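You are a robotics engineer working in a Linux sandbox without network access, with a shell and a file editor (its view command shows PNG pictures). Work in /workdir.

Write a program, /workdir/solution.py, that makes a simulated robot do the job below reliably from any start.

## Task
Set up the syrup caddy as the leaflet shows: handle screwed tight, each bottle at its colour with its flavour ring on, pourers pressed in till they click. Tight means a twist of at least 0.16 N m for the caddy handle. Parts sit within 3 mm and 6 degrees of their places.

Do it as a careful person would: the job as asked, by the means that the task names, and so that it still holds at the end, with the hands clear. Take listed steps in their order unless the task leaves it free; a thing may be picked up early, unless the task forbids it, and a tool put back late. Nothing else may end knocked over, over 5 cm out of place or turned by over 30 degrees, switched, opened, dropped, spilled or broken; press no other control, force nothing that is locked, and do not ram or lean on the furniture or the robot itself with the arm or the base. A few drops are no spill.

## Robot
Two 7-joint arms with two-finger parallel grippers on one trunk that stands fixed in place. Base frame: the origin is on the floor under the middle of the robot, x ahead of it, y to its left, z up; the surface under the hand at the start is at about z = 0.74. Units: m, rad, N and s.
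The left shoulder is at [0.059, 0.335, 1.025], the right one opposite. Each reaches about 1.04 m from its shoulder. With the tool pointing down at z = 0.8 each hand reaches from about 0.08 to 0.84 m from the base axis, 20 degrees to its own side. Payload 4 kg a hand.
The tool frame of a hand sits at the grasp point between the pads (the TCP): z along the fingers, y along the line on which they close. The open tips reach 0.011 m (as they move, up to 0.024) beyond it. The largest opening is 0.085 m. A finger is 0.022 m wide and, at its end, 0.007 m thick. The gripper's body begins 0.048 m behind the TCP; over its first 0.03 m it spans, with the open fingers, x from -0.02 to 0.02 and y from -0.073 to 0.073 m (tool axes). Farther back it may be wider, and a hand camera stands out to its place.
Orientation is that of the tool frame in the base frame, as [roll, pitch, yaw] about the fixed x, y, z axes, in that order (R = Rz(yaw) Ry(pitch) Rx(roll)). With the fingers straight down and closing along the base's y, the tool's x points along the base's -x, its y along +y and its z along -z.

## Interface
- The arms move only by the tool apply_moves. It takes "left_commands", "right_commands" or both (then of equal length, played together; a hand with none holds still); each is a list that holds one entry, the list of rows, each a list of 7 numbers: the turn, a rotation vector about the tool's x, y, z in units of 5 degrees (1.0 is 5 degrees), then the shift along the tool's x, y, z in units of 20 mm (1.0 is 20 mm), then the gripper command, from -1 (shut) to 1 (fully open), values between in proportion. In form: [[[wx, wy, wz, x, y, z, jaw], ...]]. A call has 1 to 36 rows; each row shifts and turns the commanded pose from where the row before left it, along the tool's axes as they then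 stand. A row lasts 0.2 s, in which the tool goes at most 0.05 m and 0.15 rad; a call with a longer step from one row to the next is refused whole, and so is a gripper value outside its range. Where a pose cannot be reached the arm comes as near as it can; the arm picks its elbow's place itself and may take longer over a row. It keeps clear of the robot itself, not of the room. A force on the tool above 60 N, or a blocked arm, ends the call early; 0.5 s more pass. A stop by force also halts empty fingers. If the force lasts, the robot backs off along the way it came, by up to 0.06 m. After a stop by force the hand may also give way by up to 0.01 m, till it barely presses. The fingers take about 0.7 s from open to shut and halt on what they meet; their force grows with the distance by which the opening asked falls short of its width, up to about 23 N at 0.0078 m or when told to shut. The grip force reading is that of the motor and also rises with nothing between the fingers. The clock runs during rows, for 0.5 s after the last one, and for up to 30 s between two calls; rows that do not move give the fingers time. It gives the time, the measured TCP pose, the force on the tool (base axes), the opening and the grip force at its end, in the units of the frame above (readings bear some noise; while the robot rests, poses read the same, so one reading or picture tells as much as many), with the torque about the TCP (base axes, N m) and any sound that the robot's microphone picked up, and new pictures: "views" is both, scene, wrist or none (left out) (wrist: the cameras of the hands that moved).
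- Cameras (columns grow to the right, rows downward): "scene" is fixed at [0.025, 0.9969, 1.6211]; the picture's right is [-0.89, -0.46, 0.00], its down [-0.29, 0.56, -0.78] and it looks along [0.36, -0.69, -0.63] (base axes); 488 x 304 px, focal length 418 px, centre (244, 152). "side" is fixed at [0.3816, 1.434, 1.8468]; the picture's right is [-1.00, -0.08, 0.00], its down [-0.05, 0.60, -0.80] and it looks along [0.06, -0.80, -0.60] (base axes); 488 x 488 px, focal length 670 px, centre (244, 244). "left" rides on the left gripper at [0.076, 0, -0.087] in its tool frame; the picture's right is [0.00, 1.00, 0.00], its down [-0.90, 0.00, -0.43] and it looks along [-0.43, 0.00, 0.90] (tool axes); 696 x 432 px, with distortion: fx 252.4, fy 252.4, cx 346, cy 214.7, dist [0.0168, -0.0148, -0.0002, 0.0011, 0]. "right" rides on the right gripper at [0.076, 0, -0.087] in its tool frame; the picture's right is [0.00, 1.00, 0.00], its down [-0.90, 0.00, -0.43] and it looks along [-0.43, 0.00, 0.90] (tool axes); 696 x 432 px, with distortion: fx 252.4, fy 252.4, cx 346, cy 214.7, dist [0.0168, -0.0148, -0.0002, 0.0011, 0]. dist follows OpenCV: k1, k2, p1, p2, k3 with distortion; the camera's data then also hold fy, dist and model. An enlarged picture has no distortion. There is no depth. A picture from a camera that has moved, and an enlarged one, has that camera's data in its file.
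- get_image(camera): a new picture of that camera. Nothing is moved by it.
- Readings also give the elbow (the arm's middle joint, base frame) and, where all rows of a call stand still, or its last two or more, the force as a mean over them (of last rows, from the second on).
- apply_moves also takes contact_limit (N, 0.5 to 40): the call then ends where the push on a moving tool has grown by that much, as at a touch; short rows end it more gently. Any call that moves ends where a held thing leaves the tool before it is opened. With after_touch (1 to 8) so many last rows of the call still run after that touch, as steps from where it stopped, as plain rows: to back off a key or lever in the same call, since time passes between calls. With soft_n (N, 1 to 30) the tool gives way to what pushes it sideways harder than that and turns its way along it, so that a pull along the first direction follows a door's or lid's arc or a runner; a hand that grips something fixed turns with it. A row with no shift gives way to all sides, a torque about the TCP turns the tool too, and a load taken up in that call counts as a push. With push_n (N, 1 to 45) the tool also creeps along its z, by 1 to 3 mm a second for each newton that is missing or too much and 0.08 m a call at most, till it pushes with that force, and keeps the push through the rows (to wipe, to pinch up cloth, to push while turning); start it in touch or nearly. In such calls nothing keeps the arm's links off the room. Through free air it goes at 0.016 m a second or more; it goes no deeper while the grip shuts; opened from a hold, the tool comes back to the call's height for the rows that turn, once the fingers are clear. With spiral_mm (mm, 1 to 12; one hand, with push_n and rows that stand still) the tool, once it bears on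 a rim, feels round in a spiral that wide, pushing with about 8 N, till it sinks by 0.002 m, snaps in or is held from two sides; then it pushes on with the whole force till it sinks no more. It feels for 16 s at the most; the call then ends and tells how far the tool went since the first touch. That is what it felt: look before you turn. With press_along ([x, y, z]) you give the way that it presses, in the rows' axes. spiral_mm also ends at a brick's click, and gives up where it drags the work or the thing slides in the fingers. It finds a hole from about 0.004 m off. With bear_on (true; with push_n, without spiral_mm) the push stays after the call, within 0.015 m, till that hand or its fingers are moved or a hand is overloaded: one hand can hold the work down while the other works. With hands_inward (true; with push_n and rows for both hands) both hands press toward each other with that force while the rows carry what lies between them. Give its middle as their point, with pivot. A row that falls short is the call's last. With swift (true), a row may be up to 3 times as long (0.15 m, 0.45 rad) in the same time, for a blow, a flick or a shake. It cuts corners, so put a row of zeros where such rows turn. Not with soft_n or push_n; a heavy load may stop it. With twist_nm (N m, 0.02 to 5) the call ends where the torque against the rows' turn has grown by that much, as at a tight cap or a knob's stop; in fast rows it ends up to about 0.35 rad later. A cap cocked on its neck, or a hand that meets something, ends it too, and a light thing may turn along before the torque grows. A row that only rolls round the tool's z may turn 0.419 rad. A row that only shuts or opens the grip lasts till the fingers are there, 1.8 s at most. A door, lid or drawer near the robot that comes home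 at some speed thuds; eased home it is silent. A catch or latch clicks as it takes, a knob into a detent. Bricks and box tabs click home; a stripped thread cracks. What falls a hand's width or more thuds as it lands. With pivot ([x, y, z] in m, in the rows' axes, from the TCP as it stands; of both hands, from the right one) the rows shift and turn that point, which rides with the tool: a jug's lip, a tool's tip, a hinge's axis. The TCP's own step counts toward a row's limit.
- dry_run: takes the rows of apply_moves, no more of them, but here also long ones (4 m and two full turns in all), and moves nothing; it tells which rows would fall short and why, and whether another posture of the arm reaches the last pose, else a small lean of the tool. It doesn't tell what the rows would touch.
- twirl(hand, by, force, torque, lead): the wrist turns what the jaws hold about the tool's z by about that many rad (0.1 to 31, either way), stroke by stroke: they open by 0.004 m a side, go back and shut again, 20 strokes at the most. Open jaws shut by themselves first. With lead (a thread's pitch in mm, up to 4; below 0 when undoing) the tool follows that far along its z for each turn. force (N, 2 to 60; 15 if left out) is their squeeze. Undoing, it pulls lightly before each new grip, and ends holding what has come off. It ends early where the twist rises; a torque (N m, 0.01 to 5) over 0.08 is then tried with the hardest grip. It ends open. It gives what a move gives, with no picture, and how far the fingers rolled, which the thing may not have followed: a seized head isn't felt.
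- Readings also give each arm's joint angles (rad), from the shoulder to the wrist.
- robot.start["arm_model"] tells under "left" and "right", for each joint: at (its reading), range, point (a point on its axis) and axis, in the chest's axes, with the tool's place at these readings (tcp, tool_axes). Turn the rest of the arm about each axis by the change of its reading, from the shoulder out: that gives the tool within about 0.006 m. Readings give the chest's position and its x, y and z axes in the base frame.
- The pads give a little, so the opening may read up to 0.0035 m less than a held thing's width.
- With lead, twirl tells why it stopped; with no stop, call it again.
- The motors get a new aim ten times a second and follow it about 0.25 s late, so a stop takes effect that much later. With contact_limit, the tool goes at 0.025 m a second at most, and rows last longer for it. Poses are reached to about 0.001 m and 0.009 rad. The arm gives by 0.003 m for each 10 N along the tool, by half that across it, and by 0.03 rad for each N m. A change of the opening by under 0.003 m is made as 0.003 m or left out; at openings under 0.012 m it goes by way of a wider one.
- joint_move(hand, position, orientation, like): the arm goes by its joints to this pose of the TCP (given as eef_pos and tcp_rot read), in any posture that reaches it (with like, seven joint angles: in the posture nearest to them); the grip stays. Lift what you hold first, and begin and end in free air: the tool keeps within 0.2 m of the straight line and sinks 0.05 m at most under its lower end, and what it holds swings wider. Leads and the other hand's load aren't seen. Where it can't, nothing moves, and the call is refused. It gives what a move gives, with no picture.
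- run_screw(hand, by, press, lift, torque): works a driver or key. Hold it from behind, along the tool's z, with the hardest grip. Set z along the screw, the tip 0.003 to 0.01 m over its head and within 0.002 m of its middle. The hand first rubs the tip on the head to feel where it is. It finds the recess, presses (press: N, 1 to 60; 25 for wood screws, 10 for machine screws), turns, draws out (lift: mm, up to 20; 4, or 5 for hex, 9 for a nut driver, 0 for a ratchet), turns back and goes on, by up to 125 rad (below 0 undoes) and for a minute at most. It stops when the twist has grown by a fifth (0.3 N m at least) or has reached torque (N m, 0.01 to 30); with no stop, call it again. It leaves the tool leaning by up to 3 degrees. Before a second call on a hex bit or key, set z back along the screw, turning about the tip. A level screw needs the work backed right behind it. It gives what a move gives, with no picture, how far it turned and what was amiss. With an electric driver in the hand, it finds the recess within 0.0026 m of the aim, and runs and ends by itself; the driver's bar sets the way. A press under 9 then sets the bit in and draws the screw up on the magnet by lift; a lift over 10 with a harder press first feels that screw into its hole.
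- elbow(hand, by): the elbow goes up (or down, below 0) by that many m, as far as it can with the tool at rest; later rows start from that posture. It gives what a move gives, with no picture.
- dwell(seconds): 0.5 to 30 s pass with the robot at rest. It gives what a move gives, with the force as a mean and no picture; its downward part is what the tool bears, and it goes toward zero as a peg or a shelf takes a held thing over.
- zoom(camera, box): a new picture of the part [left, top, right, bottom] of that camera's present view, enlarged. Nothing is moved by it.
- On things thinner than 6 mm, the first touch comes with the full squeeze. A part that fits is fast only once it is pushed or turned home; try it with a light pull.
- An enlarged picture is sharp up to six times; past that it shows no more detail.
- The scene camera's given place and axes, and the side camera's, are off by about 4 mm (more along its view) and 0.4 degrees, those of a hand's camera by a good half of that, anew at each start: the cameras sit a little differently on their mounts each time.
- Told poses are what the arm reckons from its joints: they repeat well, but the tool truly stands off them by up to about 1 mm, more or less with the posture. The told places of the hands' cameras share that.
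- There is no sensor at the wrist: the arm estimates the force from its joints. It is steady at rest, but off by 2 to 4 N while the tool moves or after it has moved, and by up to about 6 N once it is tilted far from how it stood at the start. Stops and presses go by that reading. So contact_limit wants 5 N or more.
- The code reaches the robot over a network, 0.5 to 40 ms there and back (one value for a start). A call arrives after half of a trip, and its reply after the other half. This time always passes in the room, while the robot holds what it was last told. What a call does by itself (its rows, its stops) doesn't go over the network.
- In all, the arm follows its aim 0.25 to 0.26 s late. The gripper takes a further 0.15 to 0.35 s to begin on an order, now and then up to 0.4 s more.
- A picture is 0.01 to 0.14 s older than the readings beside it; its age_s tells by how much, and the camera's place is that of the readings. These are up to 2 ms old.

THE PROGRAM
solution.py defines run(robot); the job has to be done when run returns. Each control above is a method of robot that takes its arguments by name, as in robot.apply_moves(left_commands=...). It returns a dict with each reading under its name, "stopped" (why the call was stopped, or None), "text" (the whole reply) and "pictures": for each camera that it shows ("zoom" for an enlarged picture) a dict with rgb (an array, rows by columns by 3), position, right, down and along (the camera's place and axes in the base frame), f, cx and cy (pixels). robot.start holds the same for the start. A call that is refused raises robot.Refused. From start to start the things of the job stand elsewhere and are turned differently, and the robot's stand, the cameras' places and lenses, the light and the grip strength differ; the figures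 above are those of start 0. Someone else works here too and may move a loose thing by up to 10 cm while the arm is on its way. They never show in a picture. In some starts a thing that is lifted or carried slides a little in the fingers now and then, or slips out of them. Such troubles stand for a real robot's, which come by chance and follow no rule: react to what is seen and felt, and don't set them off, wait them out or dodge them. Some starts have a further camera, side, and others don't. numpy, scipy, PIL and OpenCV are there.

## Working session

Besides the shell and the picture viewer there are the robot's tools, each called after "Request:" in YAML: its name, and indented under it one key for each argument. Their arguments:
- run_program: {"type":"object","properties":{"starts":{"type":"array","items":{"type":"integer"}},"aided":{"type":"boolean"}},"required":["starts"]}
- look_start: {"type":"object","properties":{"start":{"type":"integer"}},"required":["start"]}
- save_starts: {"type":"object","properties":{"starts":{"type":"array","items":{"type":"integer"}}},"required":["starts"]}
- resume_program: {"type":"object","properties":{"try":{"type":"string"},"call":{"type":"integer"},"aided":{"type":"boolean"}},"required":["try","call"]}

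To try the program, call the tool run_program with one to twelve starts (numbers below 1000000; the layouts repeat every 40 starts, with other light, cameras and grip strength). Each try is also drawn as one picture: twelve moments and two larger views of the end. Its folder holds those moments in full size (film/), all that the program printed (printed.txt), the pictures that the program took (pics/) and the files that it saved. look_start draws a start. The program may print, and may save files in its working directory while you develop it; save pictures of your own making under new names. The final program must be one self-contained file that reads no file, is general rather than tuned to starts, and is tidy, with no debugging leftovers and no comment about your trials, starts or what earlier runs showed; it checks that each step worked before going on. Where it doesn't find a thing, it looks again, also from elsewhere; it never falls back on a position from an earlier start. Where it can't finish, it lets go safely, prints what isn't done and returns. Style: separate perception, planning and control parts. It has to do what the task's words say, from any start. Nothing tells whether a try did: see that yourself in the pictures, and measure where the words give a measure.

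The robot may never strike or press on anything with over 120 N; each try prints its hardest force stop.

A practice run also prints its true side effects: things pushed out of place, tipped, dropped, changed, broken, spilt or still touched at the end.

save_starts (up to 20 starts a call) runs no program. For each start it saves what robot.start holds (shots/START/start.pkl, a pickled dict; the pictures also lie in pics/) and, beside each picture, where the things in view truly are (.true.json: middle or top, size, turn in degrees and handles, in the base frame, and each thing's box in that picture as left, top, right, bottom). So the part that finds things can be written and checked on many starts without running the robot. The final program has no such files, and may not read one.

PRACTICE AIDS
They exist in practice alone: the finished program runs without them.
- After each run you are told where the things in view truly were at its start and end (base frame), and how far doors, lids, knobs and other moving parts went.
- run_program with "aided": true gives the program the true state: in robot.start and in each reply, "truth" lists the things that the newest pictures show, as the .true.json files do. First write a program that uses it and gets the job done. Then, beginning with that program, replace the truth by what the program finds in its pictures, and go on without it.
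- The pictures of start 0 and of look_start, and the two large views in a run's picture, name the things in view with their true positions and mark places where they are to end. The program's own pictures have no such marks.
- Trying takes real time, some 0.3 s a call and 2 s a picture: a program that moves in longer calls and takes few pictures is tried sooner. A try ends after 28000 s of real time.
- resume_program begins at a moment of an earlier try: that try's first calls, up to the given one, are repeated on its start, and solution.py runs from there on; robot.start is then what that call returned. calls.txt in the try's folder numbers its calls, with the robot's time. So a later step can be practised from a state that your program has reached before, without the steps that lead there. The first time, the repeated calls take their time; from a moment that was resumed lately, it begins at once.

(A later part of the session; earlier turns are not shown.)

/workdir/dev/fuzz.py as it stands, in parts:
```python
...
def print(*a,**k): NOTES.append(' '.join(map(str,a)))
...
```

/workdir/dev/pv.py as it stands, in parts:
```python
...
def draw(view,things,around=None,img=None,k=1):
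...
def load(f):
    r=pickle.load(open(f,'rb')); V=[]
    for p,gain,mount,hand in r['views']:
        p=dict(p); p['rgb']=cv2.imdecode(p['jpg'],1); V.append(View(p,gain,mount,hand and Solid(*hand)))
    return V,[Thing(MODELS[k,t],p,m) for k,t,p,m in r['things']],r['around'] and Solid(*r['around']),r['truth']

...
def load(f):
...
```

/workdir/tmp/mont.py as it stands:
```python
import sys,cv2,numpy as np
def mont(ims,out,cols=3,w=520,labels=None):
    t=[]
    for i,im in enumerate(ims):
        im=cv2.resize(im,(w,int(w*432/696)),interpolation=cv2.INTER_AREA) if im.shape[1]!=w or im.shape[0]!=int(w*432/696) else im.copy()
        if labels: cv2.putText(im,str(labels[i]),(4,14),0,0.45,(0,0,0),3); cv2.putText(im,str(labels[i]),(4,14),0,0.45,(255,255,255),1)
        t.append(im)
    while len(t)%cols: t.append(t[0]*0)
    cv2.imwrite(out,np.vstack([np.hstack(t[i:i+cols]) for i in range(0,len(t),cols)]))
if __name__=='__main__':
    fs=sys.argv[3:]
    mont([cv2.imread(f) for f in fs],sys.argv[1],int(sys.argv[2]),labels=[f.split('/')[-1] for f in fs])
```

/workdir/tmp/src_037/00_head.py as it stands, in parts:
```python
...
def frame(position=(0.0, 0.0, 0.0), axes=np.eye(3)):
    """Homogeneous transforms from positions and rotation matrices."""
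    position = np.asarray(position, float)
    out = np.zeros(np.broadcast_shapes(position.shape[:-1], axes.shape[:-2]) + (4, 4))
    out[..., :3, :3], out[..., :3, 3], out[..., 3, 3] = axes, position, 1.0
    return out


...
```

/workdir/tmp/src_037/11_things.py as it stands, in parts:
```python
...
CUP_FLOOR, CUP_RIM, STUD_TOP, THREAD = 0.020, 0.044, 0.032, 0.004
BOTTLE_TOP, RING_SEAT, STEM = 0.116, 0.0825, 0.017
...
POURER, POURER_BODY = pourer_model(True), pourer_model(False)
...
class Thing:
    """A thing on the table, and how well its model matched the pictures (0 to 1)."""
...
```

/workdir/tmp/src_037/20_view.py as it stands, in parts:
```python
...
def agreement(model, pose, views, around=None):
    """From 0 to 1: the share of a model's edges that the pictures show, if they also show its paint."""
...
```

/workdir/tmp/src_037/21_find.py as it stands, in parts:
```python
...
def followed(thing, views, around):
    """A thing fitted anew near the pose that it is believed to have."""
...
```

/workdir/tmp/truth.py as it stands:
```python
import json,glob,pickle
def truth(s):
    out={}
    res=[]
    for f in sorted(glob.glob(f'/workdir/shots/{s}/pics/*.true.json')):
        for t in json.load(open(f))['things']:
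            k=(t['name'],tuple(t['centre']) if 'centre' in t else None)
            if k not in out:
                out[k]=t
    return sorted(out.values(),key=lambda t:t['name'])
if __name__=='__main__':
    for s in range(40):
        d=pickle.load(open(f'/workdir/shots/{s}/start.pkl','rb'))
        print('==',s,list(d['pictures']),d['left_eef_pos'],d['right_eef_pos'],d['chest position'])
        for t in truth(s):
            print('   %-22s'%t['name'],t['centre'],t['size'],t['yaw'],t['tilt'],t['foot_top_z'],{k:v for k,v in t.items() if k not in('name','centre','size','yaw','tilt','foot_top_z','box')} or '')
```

View /workdir/runs/037_start228/film.png

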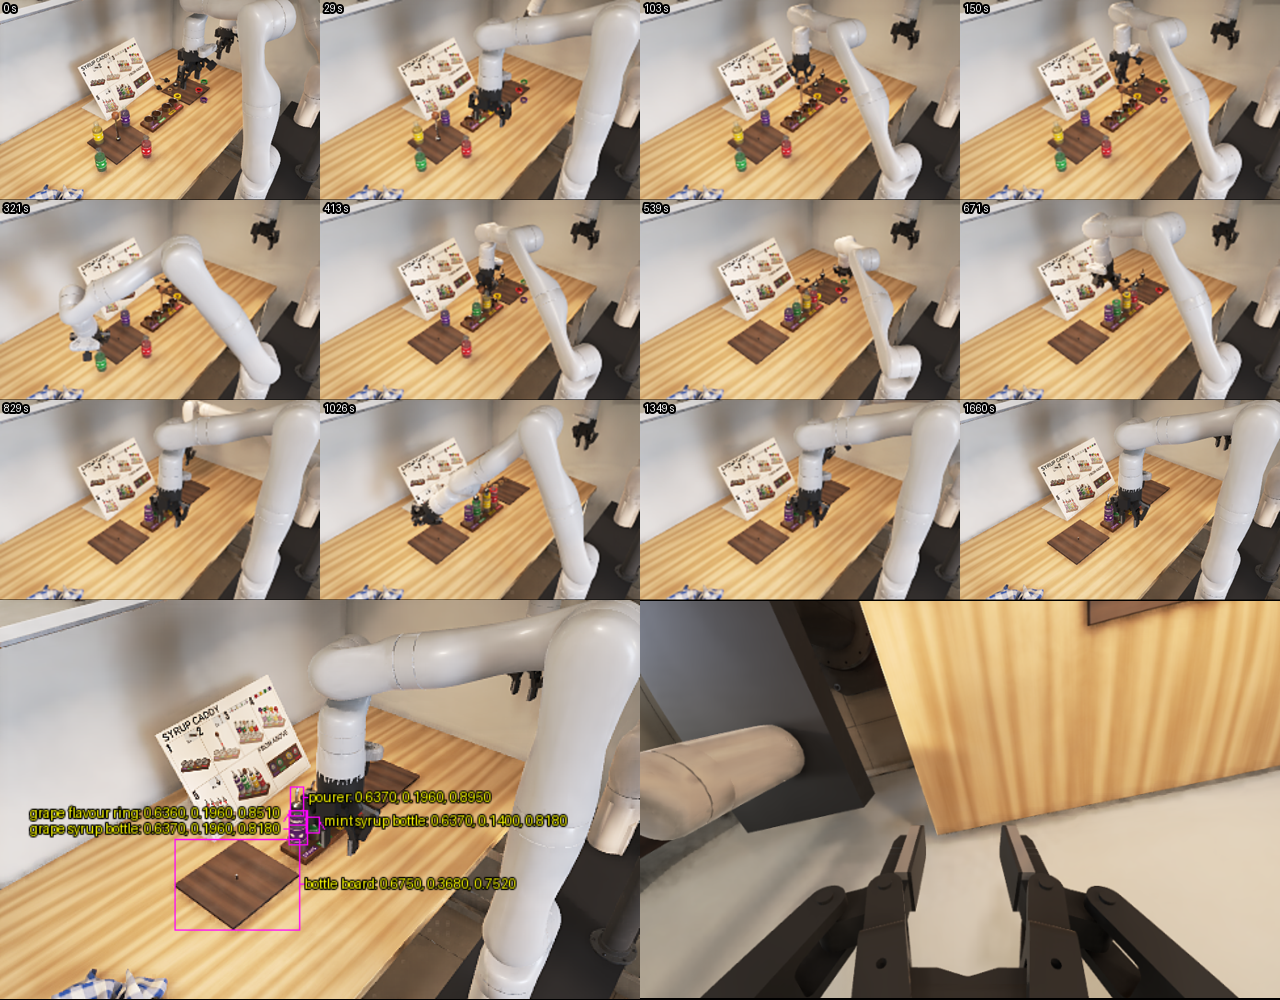

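```bash
cd /workdir && sed -n '328,410p;515,560p' runs/037_start228/log.txt | cut -c1-200; cat src/40_hand.py
```

```text
 977.1 #406    = _lower -0.1 mm 
 979.1 #408  > _advance =================== pourer grape
 987.2 #413   = _close_look pourer 1 pourer/bla m0.91 [0.4571 0.1383 0.7546] t90 h-180 ERR[ 1.1  0.3 -0.4] t90 y0 (1.1s)
 987.2 #413   = transfer left h0.022 at [0.467 0.138 0.771] lean 15 cam-0.3 out [0.   0.   0.04] -> caddy [0.636 0.197 0.861] (2.7s)
 987.2 #413   > pick pourer 1
 999.8 #418    = followed pourer/bla m0.93 [0.4568 0.1375 0.7546] t90 h180 ERR[ 0.8 -0.5 -0.4] t90 y0 d[-0.2 -0.8  0.1] 
1002.0 #419    . apply l {'contact_limit': 7} [0.4662 0.1377 0.7706] F [0.5, -1.0, -1.5] Tz 0.03 w 0.0414 0.1 
1005.9 #422    = fit_held pourer/bla m0.90 [0.4571 0.1369 0.794 ] t90 h180 ERR[ 0.1 -0.1  0. ] t90 y0 d[0.1 0.3 0.1] 1.0deg 
1005.9 #422   > put 
1005.9 #422    = placing left h0.022 at [0.625 0.21  0.887] lean 75 cam+1.0 out [0.    0.    0.039] 
1005.9 #422    = route 2 legs 
1005.9 #422    REFUSED joint_move {'hand': 'left', 'position': [0.5251192825374248, 0.21035303465125899, 0.9463187928958136], 'like': [-0.36172074231909496, 0.7234559448970662, 0.027819867085718302, 2
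1005.9 #422    !! TROUBLE in travel joint_move was refused: it found no way there; nothing moved
1005.9 #422    REFUSED joint_move {'hand': 'left', 'position': [0.5166960827883706, 0.14760512297776573, 0.815975789687584], 'like': [-0.08736037115954748, 0.6707279724485331, -0.22259006645714083, 2.
1005.9 #422    !! TROUBLE in travel joint_move was refused: it found no way there; nothing moved
1016.5 #427    = fit_held pourer/bla m0.90 [0.6345 0.1976 0.9335] t1 h140 ERR[-0.5 -1.4 -1.5] t1 y141 d[-1.8  0.6 -0.9] 0.6deg 
1016.5 #428    = followed caddy/lab m0.76 [0.6284 0.1005 0.7638] t0 h-0 ERR[-1.6  0.5  1.8] t0 y0 d[ 0.1 -0.8 -0. ] 
1016.5 #428    = _sight_past_load caddy shown 32 
1016.5 #429    = followed ring/gra m0.47 [0.6387 0.1935 0.8512] t0 h0 ERR[ 1.7 -3.5  1.2] t0 y51 d[ 3.3 -3.9 -0. ] 
1016.5 #429    = _sight_past_load grape ring shown 82 
1018.3 #430    . apply l {'contact_limit': 9} [0.6267 0.21   0.9201] F [-0.8, 1.3, 1.6] Tz 0.06 w 0.0292 29.0 
1018.3 #431    = fit_held pourer/bla m0.87 [0.636  0.1976 0.9283] t0 h140 ERR[-1.  -1.4 -1.7] t0 y141 d[ 0.1  0.  -0.2] 0.3deg 
1018.3 #432    = followed caddy/lab m0.80 [0.6284 0.1005 0.7638] t0 h0 ERR[-1.6  0.5  1.8] t0 y0 d[ 0.1 -0.8 -0. ] 
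1018.3 #432    = _sight_past_load caddy shown 34 
1018.3 #433    = followed ring/gra m0.41 [0.6373 0.193  0.8512] t0 h0 ERR[ 0.3 -4.   1.2] t0 y51 d[ 1.9 -4.4  0. ] 
1018.3 #433    = _sight_past_load grape ring shown 81 
1018.3 #433    = _sight_caddy False 
1020.2 #434    > look_round [0.6353 0.1013 0.7718]
1020.2 #434     = route 2 legs 
1038.9 #440     = followed caddy/lab m0.87 [0.6295 0.1004 0.7636] t0 h0 ERR[-0.5  0.4  1.6] t0 y0 d[ 1.2 -0.9 -0.2] 
1038.9 #440     = followed board/woo m0.93 [0.675  0.3695 0.7391] t0 h0 d[ 1.   1.3 -0.2] 
1038.9 #440     = followed board/woo m0.87 [ 0.674  -0.1675  0.7398] t0 h0 d[-0.1  0.9  0.2] 
1038.9 #440    = placing left h0.022 at [0.635 0.212 0.888] lean 76 cam+1.0 out [0.    0.    0.039] 
1047.8 #443    = fit_held pourer/bla m0.88 [0.6374 0.196  0.9354] t0 h111 ERR[-0.6 -1.  -0.6] t0 y111 d[0.  0.3 0.5] 0.4deg (1.1s)
1047.8 #444    = followed caddy/lab m0.73 [0.6284 0.096  0.7636] t0 h-0 ERR[-1.6 -4.   1.6] t0 y0 d[-1.1 -4.4  0. ] 
1047.8 #444    = _sight_past_load caddy shown 42 
1047.8 #445    = followed ring/gra m0.41 [0.6356 0.192  0.851 ] t0 h0 ERR[-1.4 -5.   1. ] t0 y51 d[-1.  -4.4  0. ] 
1047.8 #445    = _sight_past_load grape ring shown 78 
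1047.8 #445    = _sight_caddy False 
1047.8 #445    > look_round [0.6365 0.1004 0.7716]
1061.7 #450     = followed caddy/lab m0.88 [0.6296 0.1004 0.7634] t0 h0 ERR[-0.4  0.4  1.4] t0 y0 d[ 0.1 -0.  -0.2] 
1061.7 #450     = followed board/woo m0.93 [0.6752 0.3696 0.7388] t0 h0 d[ 0.2  0.  -0.2] 
1061.7 #450     = followed board/woo m0.88 [ 0.674  -0.1677  0.7399] t0 h0 d[ 0.1 -0.2  0.1] 
1061.7 #450    = placing left h0.022 at [0.635 0.212 0.888] lean 76 cam+1.0 out [0.    0.    0.039] 
1070.7 #453    = fit_held pourer/bla m0.88 [0.638  0.1966 0.9347] t0 h111 ERR[-1.  -1.4 -0.3] t0 y111 d[ 0.2 -0.6  0.1] 0.7deg (1.1s)
1070.7 #454    = followed caddy/lab m0.82 [0.6288 0.099  0.7635] t0 h-0 ERR[-1.2 -1.   1.5] t0 y0 d[-0.8 -1.4  0. ] 
1070.7 #454    = _sight_past_load caddy shown 41 
1070.7 #455    = followed ring/gra m0.44 [0.6359 0.1918 0.8508] t0 h0 ERR[-1.1 -5.2  0.8] t0 y51 d[-0.9 -4.6 -0. ] 
1070.7 #455    = _sight_past_load grape ring shown 82 
1072.9 #456    . apply l {'contact_limit': 9} [0.6331 0.2115 0.9194] F [0.4, -0.4, 1.6] Tz -0.06 w 0.0292 28.5 
1072.9 #457    = fit_held pourer/bla m0.89 [0.635  0.1958 0.9276] t0 h111 ERR[-1.  -1.2 -0.4] t0 y111 d[-0.1  0.2 -0.3] 0.2deg (1.0s)
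1072.9 #458    = followed caddy/lab m0.85 [0.6286 0.0994 0.7635] t0 h-0 ERR[-1.4 -0.6  1.5] t0 y0 d[ 0.5 -0.8  0. ] 
1072.9 #458    = _sight_past_load caddy shown 48 
1072.9 #459    = followed ring/gra m0.49 [0.6358 0.1916 0.8508] t0 h0 ERR[-1.2 -5.4  0.8] t0 y51 d[ 0.4 -4.7  0. ] 
1072.9 #459    = _sight_past_load grape ring shown 84 
1075.1 #460    . apply l {'contact_limit': 7} [0.6335 0.212  0.911 ] F [0.2, -0.1, 1.3] Tz 0.09 w 0.0292 29.0 
1078.9 #461    . apply l {'contact_limit': 7} [0.6338 0.2116 0.8872] F [1.0, 1.1, 2.7] Tz -0.13 w 0.0292 29.1 stopped in row 16 (left hand): touch
1078.9 #461    = _lower -0.9 mm 
1086.6 #462    . apply l {'contact_limit': 26} [0.6346 0.2106 0.8772] F [-0.8, 1.3, 27.0] Tz 0.01 w 0.0292 28.7 heard: snap
1090.6 #465  > _advance =================== pourer grape
1091.8 #466   = route 2 legs 
1110.9 #471   = refound pourer/bla m0.48 [0.6414 0.1985 0.8868] t3 h111 ERR[ 4.4  2.5 -8.2] t0 y111 
1120.3 #473   = refound pourer/bla m0.58 [0.6329 0.1965 0.8859] t2 h-1 ERR[-4.1  0.5 -9.1] t0 y111 (1.1s)
1120.3 #473   = _close_look pourer 1 pourer/bla m0.58 [0.633  0.197  0.8859] t0 h113 ERR[-4.   1.  -9.1] t0 y111 (2.6s)
1120.3 #473   !! TROUBLE in _advance the pourer 1 is fast but not in its place
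1120.3 #473  > make_safe 
1120.3 #473   > set_down 
1120.3 #473   > set_down 
1120.3 #473  > _advance =================== pourer grape
1139.2 #477   = refound pourer/bla m0.42 [0.6337 0.1948 0.8826] t2 h-0 ERR[ -3.3  -1.2 -12.4] t0 y111 
1148.5 #479   = refound pourer/bla m0.59 [0.634  0.1952 0.8824] t1 h-0 ERR[ -3.   -0.8 -12.6] t0 y111 
1148.5 #479   = _close_look pourer 1 pourer/bla m0.59 [0.6342 0.1955 0.8824] t0 h118 ERR[ -2.8  -0.5 -12.6] t0 y111 (2.4s)
1148.5 #479   > look_round [0.6348 0.1002 0.7714]
1169.2 #483    = followed caddy/lab m0.87 [0.6293 0.0986 0.7633] t0 h-0 ERR[-0.7 -1.4  1.3] t0 y0 d[ 1.5 -1.6 -0.1] 
1169.2 #483    = followed board/woo m0.92 [0.675  0.3694 0.7387] t0 h-0 d[-0.2 -0.2 -0.1] 
1184.4 #487   = refound pourer/bla m0.44 [0.6325 0.1943 0.8833] t2 h0 ERR[ -4.5  -1.7 -11.7] t0 y111 
1190.0 #489   = refound pourer/bla m0.39 [0.6331 0.1943 0.8824] t2 h1 ERR[ -3.9  -1.7 -12.6] t0 y111 
1190.0 #489   = _close_look pourer 1 pourer/bla m0.39 [0.6331 0.1943 0.8824] t2 h1 ERR[ -3.9  -1.7 -12.6] t0 y111 (2.1s)
1190.0 #489   !! TROUBLE in _advance the pourer 1 was not found
1190.0 #489  > make_safe 
1190.0 #489   > set_down 
1190.0 #489   > set_down 
1190.0 #489  > _advance =================== pourer cherry
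1541.7 #614   = followed ring/che m0.84 [0.6365 0.003  0.851 ] t1 h-1 ERR[-1.5  0.   1. ] t0 y187 d[ 0.  -0.4  0.2] 
1541.7 #614   = followed pourer/bla m0.91 [0.6366 0.003  0.8951] t0 h-4 ERR[-1.4 -1.   0.1] t0 y-1 d[-0.  -0.4 -0.8] 
1541.7 #614   = followed bottle/min m0.80 [0.6367 0.1396 0.82  ] t1 h-0 ERR[-0.3 -0.4  2. ] t0 y233 d[-0.2  0.4  1.4] 
1541.7 #614   = followed handle/bro m0.75 [0.6361 0.0996 0.842 ] t0 h-3 ERR[-0.9 -0.4  2. ] t0 y3 d[-1.1 -0.1  1.4] 
1541.7 #614   = followed ring/min m0.79 [0.6366 0.1393 0.8514] t3 h0 ERR[-0.4 -0.7  1.4] t0 y168 d[-0.4 -0.2  0.8] 
1541.7 #614  = _review done 11 (2.5s)
1541.7 #614  > _advance =================== pourer grape
1558.8 #618   = refound pourer/bla m0.44 [0.635  0.1955 0.8823] t3 h-0 ERR[ -2.   -0.5 -12.7] t0 y111 
1568.1 #620   = refound pourer/bla m0.57 [0.6336 0.1967 0.8836] t4 h0 ERR[ -3.4   0.7 -11.4] t0 y111 
1568.1 #620   = _close_look pourer 1 pourer/bla m0.57 [0.6331 0.1961 0.8837] t0 h118 ERR[ -3.9   0.1 -11.3] t0 y111 (2.4s)
1568.1 #620   !! TROUBLE in _advance the pourer 1 is fast but not in its place
1568.1 #620  > make_safe 
1568.1 #620   > set_down 
1568.1 #620   > set_down 
1568.1 #620  > _advance =================== pourer grape
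1582.6 #624   = refound pourer/bla m0.43 [0.6333 0.1941 0.8831] t3 h118 ERR[ -3.7  -1.9 -11.9] t0 y111 
1586.8 #626   = refound pourer/bla m0.54 [0.6352 0.1937 0.8814] t4 h0 ERR[ -1.8  -2.3 -13.6] t0 y111 (1.1s)
1586.8 #626   = _close_look pourer 1 pourer/bla m0.54 [0.6355 0.1929 0.8814] t0 h149 ERR[ -1.5  -3.1 -13.6] t0 y111 (2.4s)
1586.8 #626   > look_round [0.6366 0.0993 0.7707]
1605.0 #630    = followed caddy/lab m0.87 [0.6295 0.0994 0.7626] t0 h-0 ERR[-0.5 -0.6  0.6] t0 y0 d[-0.   0.1 -0. ] 
1605.0 #630    = followed board/woo m0.89 [0.6738 0.3698 0.7385] t0 h-0 d[-0.3  0.2 -0. ] 
1619.2 #634   = refound pourer/bla m0.45 [0.6344 0.1948 0.8819] t2 h0 ERR[ -2.6  -1.2 -13.1] t0 y111 
1622.9 #636   = refound pourer/bla m0.52 [0.6348 0.1932 0.8825] t7 h-0 ERR[ -2.2  -2.8 -12.5] t0 y111 (1.1s)
1622.9 #636   = _close_look pourer 1 pourer/bla m0.52 [0.6348 0.1934 0.8826] t8 h118 ERR[ -2.2  -2.6 -12.4] t0 y111 (3.3s)
1622.9 #636   !! TROUBLE in _advance the pourer 1 was not found
1622.9 #636  > make_safe 
1622.9 #636   > set_down 
1622.9 #636   > set_down 
1622.9 #636  > _advance =================== pourer cherry
1647.0 #640   = _close_look pourer 4 pourer/bla m0.95 [0.6364 0.0027 0.8961] t0 h-0 ERR[-1.6 -1.3  1.1] t0 y-1 (1.2s)
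1647.0 #640  > make_safe 
1647.0 #640   > set_down 
1647.0 #640   > set_down 
1660.1 #641  END MB 258 cpu 163 wall 2318


# ======================================================================================
# Control
# ======================================================================================

SIDES = ("left", "right")
FULL_OPENING = 0.085
TOUCH, PRESS = 7, 26
WIDE_BOX = [128, 0, 568, 273]
PADS_BOX = [176, 218, 516, 429]


class Trouble(Exception):
    """A step did not go as planned."""


class Refusal(Trouble):
    """The robot would not take a call."""


class Missing(Trouble):
    """A part is nowhere to be seen."""


@dataclass
class Load:
    """A part in the fingers, and its pose in the tool frame."""

    name: str
    model: Model
    grip: Grip
    in_hand: np.ndarray


class Hand:
    """One arm with its gripper and its camera, as the robot's controls offer them."""

    def __init__(self, robot, readings, side):
        self.robot, self.readings, self.side = robot, readings, side
        self.opening, self.load, self.clicks = FULL_OPENING, None, 0
        picture = robot.start["pictures"][side]
        self.gains, self.mount = [white_balance(picture["rgb"])], np.eye(4)
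        self.lens = picture["f"], np.array([picture["cx"], picture["cy"]]), np.array(picture["rgb"].shape[1::-1])
        self.camera = inverse(self.pose) @ View(picture, np.ones(3)).pose

    @property
    def pose(self):
        axes = Rotation.from_euler("xyz", self.readings[f"{self.side}_tcp_rot"]).as_matrix()
        return frame(self.readings[f"{self.side}_eef_pos"], axes)

    @property
    def joints(self):
        return np.array(self.readings[f"{self.side}_joint angles"])

    @property
    def width(self):
        return self.readings[f"{self.side}_grip_width"]

    @property
    def shape(self):
        if self.load:
            return laden_hand(self.load.grip.width, self.load.model, self.load.in_hand)
        return empty_hand(round(self.width, 3))

    def _call(self, control, **arguments):
        try:
            reply = getattr(self.robot, control)(**arguments)
        except self.robot.Refused as refusal:
            raise Refusal(f"{control} was refused: {refusal}") from None
        self.readings.update(reply)
        self.clicks += bool(re.search(r"heard:.*(snap|click)", reply["text"]))
        return reply

    def _play(self, rows, **options):
        jaw = float(np.clip(2 * self.opening / FULL_OPENING - 1, -1, 1))
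        commands = [[[float(value) for value in row] + [jaw] for row in rows]]
        return self._call("apply_moves", **{f"{self.side}_commands": commands}, **options)

    def _rows(self, target, step, swing):
        start = self.pose
        spin, shift = turn_vector(start[:3, :3].T @ target[:3, :3]), target[:3, 3] - start[:3, 3]
        count = int(np.clip(np.ceil(max(np.linalg.norm(shift) / step, np.linalg.norm(spin) / swing)), 1, 36))
        return [np.r_[spin / count / rad(5), shift / count / 0.02 @ start[:3, :3] @ turn(spin * i / count)]
                for i in range(count)]

    def travel(self, pose, joints):
        reply = self._call("joint_move", hand=self.side, position=pose[:3, 3].tolist(), like=joints.tolist(),
                           orientation=Rotation.from_matrix(pose[:3, :3]).as_euler("xyz").tolist())
        if reply["stopped"] or gap(self.pose, pose)[0] > 0.01:
            raise Trouble(f"the arm did not arrive: {reply['stopped']}")

    def push(self, target, step, limit=None):
        """Go straight toward a pose until the force has grown by the limit."""
        return self._play(self._rows(target, step, 0.1), **({"contact_limit": limit} if limit else {}))

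    def slide(self, target, step=0.02, limit=None, tolerance=0.002):
        """Go straight to a pose, or else back again; with a load it is the load's foot that counts."""
        start, point, stops = self.pose, self.load.in_hand[:3, 3] if self.load else np.zeros(3), 0
        for moves in range(5):
            miss = place(target, point) - place(self.pose, point)
            distance, turned = np.linalg.norm(miss), gap(self.pose, target)[1] < 0.015
            if distance < tolerance and turned or stops == 2 or moves == 4:
                break
            aim = shifted(self.pose, 0.7 * miss) if moves and distance < 0.003 and turned else target
            stops += bool(self.push(aim, step, limit)["stopped"])
        if distance > tolerance + 0.002:
            self.push(start, step, 2 * TOUCH)
            raise Trouble("the hand was held up on its way")

    def set_opening(self, opening):
        self.opening = opening
        self._play([np.zeros(6)])
        if opening and abs(self.width - opening) > 0.004:
            self._play([np.zeros(6)] * 3)

    def feel_for_hole(self, force):
        """Bear down and feel round in a spiral till the held part sinks in."""
        return self._play([np.zeros(6)] * 5, push_n=force, spiral_mm=4, press_along=(-self.pose[2, :3]).tolist())

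    def run_down(self, torque):
        return self._call("twirl", hand=self.side, by=30, force=15, torque=torque, lead=1.0)

    def twist(self, torque):
        """Roll on about the tool's axis, bearing down; true if that ended where the torque had grown by so much."""
        return "torque" in (self._play([0.3 * np.eye(6)[2]] * 30, push_n=15, twist_nm=torque)["stopped"] or "")

    def picture(self, box):
        return self._call("zoom", camera=self.side, box=[int(edge) for edge in box])["pictures"]["zoom"]

    def view_of(self, picture):
        """A view from a picture that was taken in the hand's present pose."""
        fingers = Solid.union(gripper_blocks(self.width)).at(self.pose)
        return View(picture, np.median(self.gains, axis=0), self.mount, fingers)

    def wide_view(self):
        """A view of the table; the first few, which cover all of it, set the colour balance."""
        picture = self.picture(WIDE_BOX)
        if len(self.gains) < 5:
            self.gains.append(white_balance(picture["rgb"]))
        return self.view_of(picture)

    def close_view(self, points, margin):
        """An enlarged view that holds the points and a margin about them."""
        focal, centre, size = self.lens
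        local = place(inverse(self.pose @ self.camera), points)
        depth = np.maximum(local[:, 2:], 0.03)
        pixels, border = centre + focal * local[:, :2] / depth, focal * margin / depth
        low, high = np.clip((pixels - border).min(0), 0, size), np.clip((pixels + border).max(0), 0, size)
        half = size / 2 * np.clip(((high - low) / size).max(), 1 / 6, 0.98)
        middle = np.clip((low + high) / 2, half, size - half)
        return self.view_of(self.picture(np.r_[middle - half, middle + half]))

    def calibrate(self):
        """Find how the camera sits on the hand from a picture of the open pads."""
        self.set_opening(FULL_OPENING)
        self.mount = np.eye(4)
        self.mount = camera_mount(self.view_of(self.picture(PADS_BOX)), self.pose)


class Mover:
    """Moves the arms about the scene on planned ways, one at a time."""

    def __init__(self, hands, planner):
        self.hands, self.planner = hands, planner

    def other(self, hand):
        return next(other for other in self.hands.values() if other is not hand)

    def space(self, hand):
        other = self.other(hand)
        return self.planner.space(hand.side, other=self.planner.arms[other.side].solid(other.joints))

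    def is_at(self, hand, joints):
        tools = self.planner.arms[hand.side].forward(np.array([hand.joints, joints]))[0]
        return np.abs(hand.joints - joints).max() < 0.4 and np.less(gap(*tools), (0.004, 0.02)).all()

    def is_parked(self, hand):
        return self.is_at(hand, self.planner.homes[hand.side])

    def rise(self, hand):
        """Feel the way up a little from a place low over the table."""
        if hand.pose[2, 3] < TABLE_Z + 0.2:
            hand.push(shifted(hand.pose, 0.04 * Z), 0.005, TOUCH + 2)

    def withdraw(self, hand):
        """Come out from among the things into free air."""
        for _ in range(2):
            way = self.space(hand).corridor(hand.pose, hand.joints, hand.shape)
            if way:
                hand.slide(way[0])
                break
            self.rise(hand)

    def _travel(self, hand, joints, pose=None, splits=2):
        """One straight joint move; where the robot refuses it, it is made in halves."""
        pose = self.planner.arms[hand.side].forward(joints[None])[0][0] if pose is None else pose
        try:
            hand.travel(pose, joints)
        except Refusal:
            if not splits:
                raise
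            self._travel(hand, (hand.joints + joints) / 2, None, splits - 1)
            self._travel(hand, joints, pose, splits - 1)

    def _route(self, hand, joints, pose=None):
        if self.is_at(hand, joints):
            return
        self.withdraw(hand)
        upright = hand.load.in_hand if hand.load and hand.load.model.kind == "bottle" else None
        route = self.space(hand).route(hand.joints, joints, hand.shape, self.planner.homes[hand.side], upright)
        if route is None:
            raise Trouble("no free way was found for the arm")
        for posture in route[:-1]:
            self._travel(hand, posture)
        self._travel(hand, joints, pose)

    def park(self, hand):
        self._route(hand, self.planner.homes[hand.side])

    def go(self, hand, pose, joints):
        self.park(self.other(hand))
        self._route(hand, joints, pose)
```

```bash
cd /workdir && export OMP_NUM_THREADS=1 OPENBLAS_NUM_THREADS=1 && ls runs/037_start228/fits | awk -F_ '$1>=460 && $1<=490' | tr '\n' ' '; cat > tmp/t86.py <<'EOF'
exec(open('/workdir/dev/pv.py').read())
rows=[]
for n in ('473','479'):
    V,T,A,tr=load(f'/workdir/runs/037_start228/fits/{n}_refound.pkl')
    print(len(V),[(t.middle,t.match) for t in T])
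    true=frame((0.6365,0.196,0.74+CUP_FLOOR+BOTTLE_TOP-STEM+0.001))
    t=followed(Thing(POURER_BODY,true),V,A); print('from truth',t.middle,t.match,[round(agreement(POURER_BODY,t.pose,[v],A),2) for v in V],[round(agreement(POURER_BODY,T[1].pose,[v],A),2) for v in V])
    rows.append(np.hstack([cv2.resize(draw(v,[(POURER_BODY,T[1].pose)],A),(580,360)) for v in V[:3]]))
    if n=='473': rows.append(np.hstack([cv2.resize(draw(v,[]),(580,360)) for v in V[:3]]))
cv2.imwrite('/workdir/tmp/v.png',np.vstack(rows))
EOF
python3 tmp/t86.py
```

```text
471_refound.pkl 473_refound.pkl 477_refound.pkl 479_refound.pkl 483_followed.pkl 487_refound.pkl 489_refound.pkl 3 [(array([0.6421, 0.1986, 0.8728]), np.float64(0.4845946061501133)), (array([0.633 , 0.197 , 0.8719]), np.float64(0.581930541271519))]
from truth [0.6355 0.1952 0.8823] 0.9640944981652692 [np.float64(0.91), np.float64(0.86), np.float64(0.93)] [np.float64(0.22), np.float64(0.28), np.float64(0.79)]
3 [(array([0.6341, 0.1949, 0.8686]), np.float64(0.4237219461186405)), (array([0.6342, 0.1955, 0.8684]), np.float64(0.5924000818430643))]
from truth [0.6353 0.1951 0.8824] 0.9555336969794851 [np.float64(0.93), np.float64(0.67), np.float64(0.86)] [np.float64(0.39), np.float64(0.32), np.float64(0.83)]
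```

View /workdir/tmp/v.png

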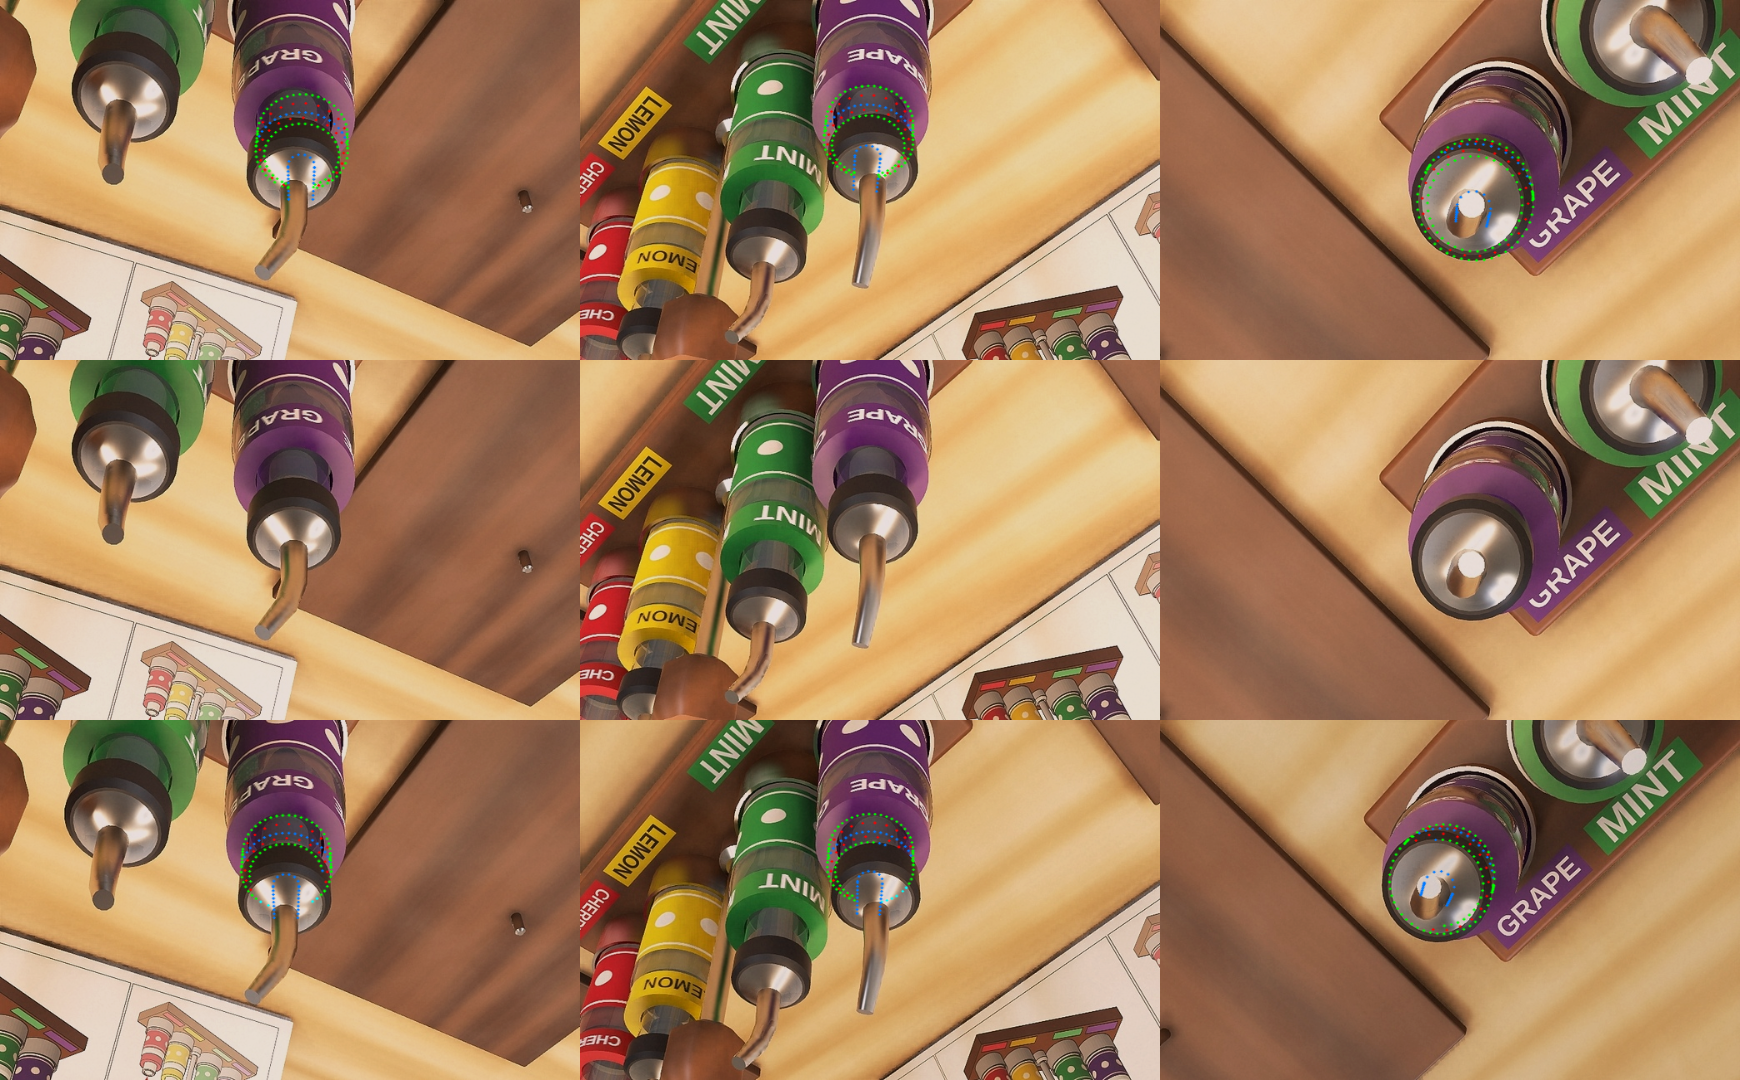

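```bash
cd /workdir && export OMP_NUM_THREADS=1 OPENBLAS_NUM_THREADS=1 && grep -n "ring/gra\|grape ring\|ring grape" runs/037_start228/log.txt | cut -c1-200 | head -30; ls runs/037_start228/fits | tr '\n' ' '; cat > tmp/t87.py <<'EOF'
exec(open('/workdir/dev/pv.py').read())
V,T,A,tr=load(f'/workdir/runs/037_start228/fits/473_refound.pkl')
a=[cv2.resize(cv2.rotate(draw(v,[]),cv2.ROTATE_180),None,fx=1.3,fy=1.3,interpolation=cv2.INTER_CUBIC) for v in V[:2]]
cv2.imwrite('/workdir/tmp/v.png',np.hstack(a))
print([t for t in tr if 'grape' in t['name']])
EOF
python3 tmp/t87.py
```

```text
9:  30.5 #22    = _leads grape ring 0.92 [ 0.539 -0.149  0.747] t0 ; 0.42 [0.596 0.2   0.756] t93 ; 0.39 [0.722 0.272 0.76 ] t169 ; 0.30 [0.747 0.293 0.756] t4 (2.7s)
24:    grape ring ring/gra m0.92 [ 0.5385 -0.1487  0.7469] t0 h5 ERR[-0.5  0.3 -0.1] t0 y31
209: 606.5 #243  > _advance =================== ring grape
211: 624.8 #248   = _close_look grape ring ring/gra m0.93 [ 0.5393 -0.1487  0.7476] t0 h0 ERR[0.3 0.3 0.6] t0 y31 
213: 624.8 #248   > pick grape ring
215: 634.6 #253    = followed ring/gra m0.93 [ 0.5386 -0.1499  0.7476] t0 h0 ERR[-0.4 -0.9  0.6] t0 y31 d[-0.7 -1.2 -0. ] 
217: 640.7 #258    = fit_held ring/gra m0.92 [ 0.5381 -0.1491  0.7826] t1 h0 ERR[-0.9 -0.1 -0.4] t0 y31 d[-0.2  0.6  0.3] 0.3deg 
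221: 645.7 #261    = fit_held ring/gra m0.83 [0.635  0.1972 0.9067] t0 h20 ERR[-1.  -0.8 -0.3] t1 y51 d[-0.1  0.2  0.3] 0.0deg 
224: 647.0 #264    = fit_held ring/gra m0.88 [0.6356 0.1947 0.8991] t0 h20 ERR[-0.4 -0.3 -0.9] t1 y51 d[-0.  -0.2  0.2] 0.0deg 
229: 656.4 #270   = followed ring/gra m0.40 [0.6366 0.199  0.8518] t0 h-0 ERR[-0.4  3.   1.8] t0 y51 d[0.9 3.3 0. ] 
231: 656.4 #270  > _advance =================== ring grape
232: 670.8 #274   = _close_look grape ring ring/gra m0.94 [0.636  0.1952 0.8512] t0 h-0 ERR[-1.  -0.8  1.2] t0 y51 
346:1016.5 #429    = followed ring/gra m0.47 [0.6387 0.1935 0.8512] t0 h0 ERR[ 1.7 -3.5  1.2] t0 y51 d[ 3.3 -3.9 -0. ] 
347:1016.5 #429    = _sight_past_load grape ring shown 82 
352:1018.3 #433    = followed ring/gra m0.41 [0.6373 0.193  0.8512] t0 h0 ERR[ 0.3 -4.   1.2] t0 y51 d[ 1.9 -4.4  0. ] 
353:1018.3 #433    = _sight_past_load grape ring shown 81 
364:1047.8 #445    = followed ring/gra m0.41 [0.6356 0.192  0.851 ] t0 h0 ERR[-1.4 -5.   1. ] t0 y51 d[-1.  -4.4  0. ] 
365:1047.8 #445    = _sight_past_load grape ring shown 78 
375:1070.7 #455    = followed ring/gra m0.44 [0.6359 0.1918 0.8508] t0 h0 ERR[-1.1 -5.2  0.8] t0 y51 d[-0.9 -4.6 -0. ] 
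376:1070.7 #455    = _sight_past_load grape ring shown 82 
381:1072.9 #459    = followed ring/gra m0.49 [0.6358 0.1916 0.8508] t0 h0 ERR[-1.2 -5.4  0.8] t0 y51 d[ 0.4 -4.7  0. ] 
382:1072.9 #459    = _sight_past_load grape ring shown 84 
474:1415.6 #586   = followed ring/gra m0.73 [0.6363 0.1951 0.8514] t5 h-2 ERR[ 0.3 -0.9  0.4] t1 y52 d[-0.7 -0.4  1.4] 
509:1541.7 #614   = followed ring/gra m0.73 [0.6365 0.1952 0.8514] t5 h-3 ERR[ 0.5 -0.8  0.4] t1 y52 d[-0.7 -0.2  1.5] 
022_followed.pkl 022_survey.pkl 027_refound.pkl 031_followed.pkl 037_held.pkl 040_held.pkl 041_followed.pkl 043_held.pkl 044_followed.pkl 056_refound.pkl 059_followed.pkl 061_followed.pkl 074_followed.pkl 079_refound.pkl 083_followed.pkl 090_held.pkl 093_held.pkl 094_followed.pkl 096_held.pkl 097_followed.pkl 104_followed.pkl 109_refound.pkl 113_followed.pkl 118_held.pkl 122_held.pkl 123_followed.pkl 125_held.pkl 126_followed.pkl 132_followed.pkl 138_refound.pkl 142_followed.pkl 148_held.pkl 150_held.pkl 151_followed.pkl 153_held.pkl 154_followed.pkl 159_followed.pkl 164_refound.pkl 168_followed.pkl 173_held.pkl 176_held.pkl 177_followed.pkl 179_held.pkl 180_followed.pkl 185_followed.pkl 191_refound.pkl 194_followed.pkl 199_held.pkl 202_held.pkl 203_followed.pkl 205_held.pkl 206_followed.pkl 212_followed.pkl 219_refound.pkl 225_followed.pkl 230_held.pkl 234_held.pkl 235_followed.pkl 237_held.pkl 238_followed.pkl 243_followed.pkl 248_refound.pkl 253_followed.pkl 258_held.pkl 261_held.pkl 262_followed.pkl 264_held.pkl 265_followed.pkl 270_followed.pkl 274_refound.pkl 279_refound.pkl 283_followed.pkl 289_held.pkl 292_held.pkl 293_followed.pkl 295_held.pkl 296_followed.pkl 302_followed.pkl 306_refound.pkl 309_followed.pkl 315_held.pkl 319_held.pkl 320_followed.pkl 322_held.pkl 323_followed.pkl 333_refound.pkl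 337_refound.pkl 340_followed.pkl 348_held.pkl 350_held.pkl 351_followed.pkl 353_held.pkl 354_followed.pkl 364_refound.pkl 368_followed.pkl 370_followed.pkl 381_refound.pkl 386_refound.pkl 390_followed.pkl 396_held.pkl 400_held.pkl 402_held.pkl 413_refound.pkl 418_followed.pkl 422_held.pkl 427_held.pkl 428_followed.pkl 429_followed.pkl 431_held.pkl 432_followed.pkl 433_followed.pkl 440_followed.pkl 443_held.pkl 444_followed.pkl 445_followed.pkl 450_followed.pkl 453_held.pkl 454_followed.pkl 455_followed.pkl 457_held.pkl 458_followed.pkl 459_followed.pkl 471_refound.pkl 473_refound.pkl 477_refound.pkl 479_refound.pkl 483_followed.pkl 487_refound.pkl 489_refound.pkl 494_refound.pkl 498_followed.pkl 504_held.pkl 507_held.pkl 509_held.pkl 519_refound.pkl 522_followed.pkl 526_held.pkl 529_held.pkl 530_followed.pkl 532_held.pkl 533_followed.pkl 545_refound.pkl 548_followed.pkl 550_followed.pkl 564_refound.pkl 568_followed.pkl 570_followed.pkl 582_refound.pkl 586_followed.pkl 590_refound.pkl 594_refound.pkl 596_refound.pkl 600_followed.pkl 604_refound.pkl 606_refound.pkl 610_refound.pkl 614_followed.pkl 618_refound.pkl 620_refound.pkl 624_refound.pkl 626_refound.pkl 630_followed.pkl 634_refound.pkl 636_refound.pkl 640_refound.pkl [{'name': 'grape syrup bottle', 'centre': [0.637, 0.196, 0.818], 'size': [0.044, 0.044, 0.116], 'yaw': 154.0, 'tilt': 0, 'foot_top_z': [0.76, 0.876]}, {'name': 'grape flavour ring', 'centre': [0.636, 0.196, 0.851], 'size': [0.041, 0.041, 0.015], 'yaw': -38.0, 'tilt': 1, 'foot_top_z': [0.843, 0.859]}]
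```

View /workdir/tmp/v.png

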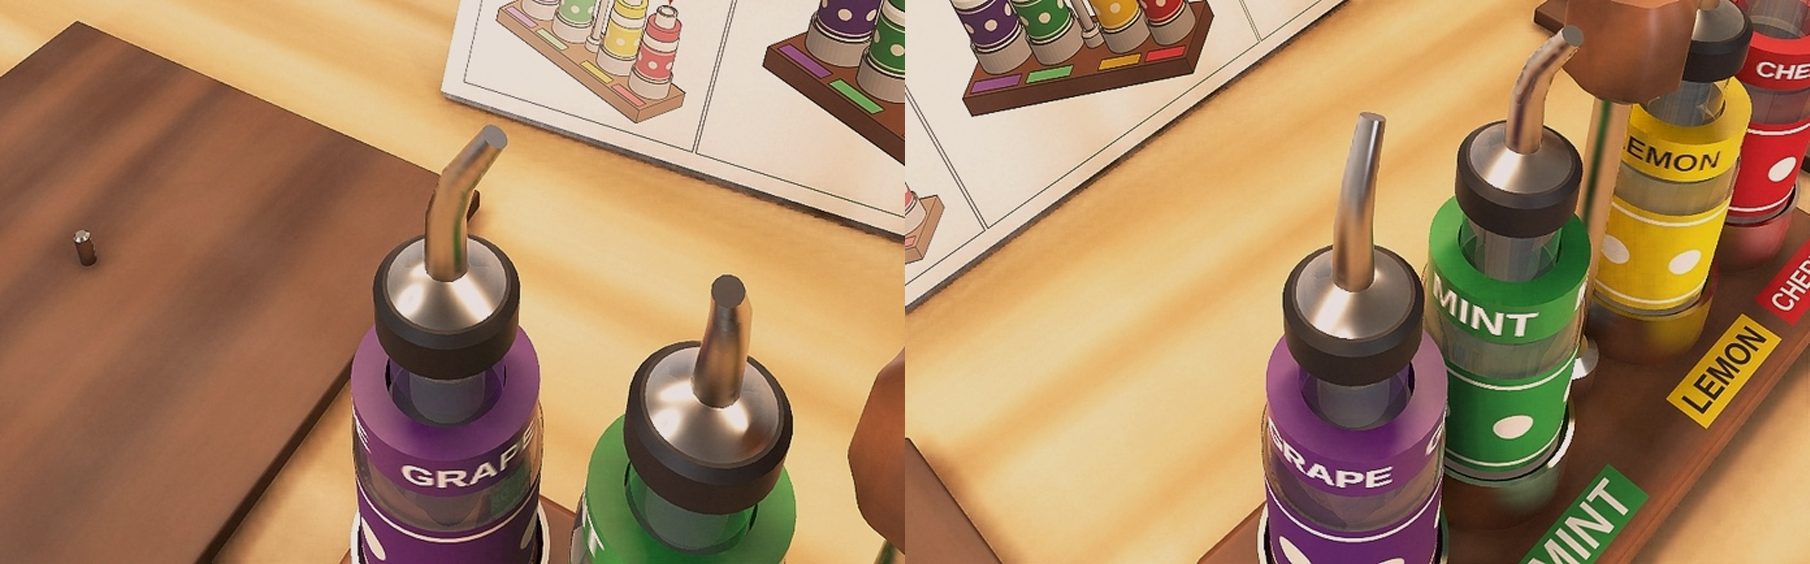

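```bash
cd /workdir && tail -3 runs/037_start228/calls.txt | cut -c1-260; grep -n "homes" src/32_plan.py | head -3; grep -c TROUBLE runs/037_*/log.txt; grep -n "TROUBLE" runs/037_start256/log.txt runs/037_start230/log.txt runs/037_start229/log.txt runs/037_start232/log.txt | cut -c1-220
```

```text
639 1647.0 s joint_move
640 1647.0 s zoom
641 1660.1 s joint_move
111:        self.arms, self.scene, self.homes = arms, scene, {}
115:            self.homes[side] = np.r_[arm.solve(pose[None], np.zeros(1), np.zeros(1, bool))[0][0, :6], 1.5]
116:        self.parked = {side: arm.solid(self.homes[side]) for side, arm in arms.items()}
runs/037_start224/log.txt:1
runs/037_start225/log.txt:0
runs/037_start226/log.txt:0
runs/037_start227/log.txt:1
runs/037_start228/log.txt:7
runs/037_start229/log.txt:3
runs/037_start230/log.txt:2
runs/037_start231/log.txt:0
runs/037_start232/log.txt:2
runs/037_start254/log.txt:1
runs/037_start256/log.txt:4
runs/037_start262/log.txt:0
runs/037_start256/log.txt:148: 577.0 #176    !! TROUBLE in pick the grape bottle slipped out of the fingers
runs/037_start256/log.txt:303: 924.5 #364    !! TROUBLE in travel the arm did not arrive: stopped (right hand): the held thing left the tool; the commanded pose is now the measured one
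runs/037_start256/log.txt:329: 977.5 #392    !! TROUBLE in travel joint_move was refused: it found no way there; nothing moved
runs/037_start256/log.txt:388:1128.0 #457    !! TROUBLE in put the pourer 2 would not go in
runs/037_start230/log.txt:47: 131.3 #39     !! TROUBLE in put no way was found to put the pourer 3 in its place
runs/037_start230/log.txt:403:1103.4 #467    !! TROUBLE in travel joint_move was refused: it found no way there; nothing moved
runs/037_start229/log.txt:104: 397.1 #114    !! TROUBLE in pick the mint bottle slipped out of the fingers
runs/037_start229/log.txt:182: 559.6 #207    !! TROUBLE in pick the grape bottle is no longer where it was
runs/037_start229/log.txt:457:1215.8 #545    !! TROUBLE in travel joint_move was refused: it found no way there; nothing moved
runs/037_start232/log.txt:107: 413.8 #119    !! TROUBLE in pick the lemon bottle slipped out of the fingers
runs/037_start232/log.txt:144: 515.6 #165    !! TROUBLE in pick the grape bottle slipped out of the fingers
```

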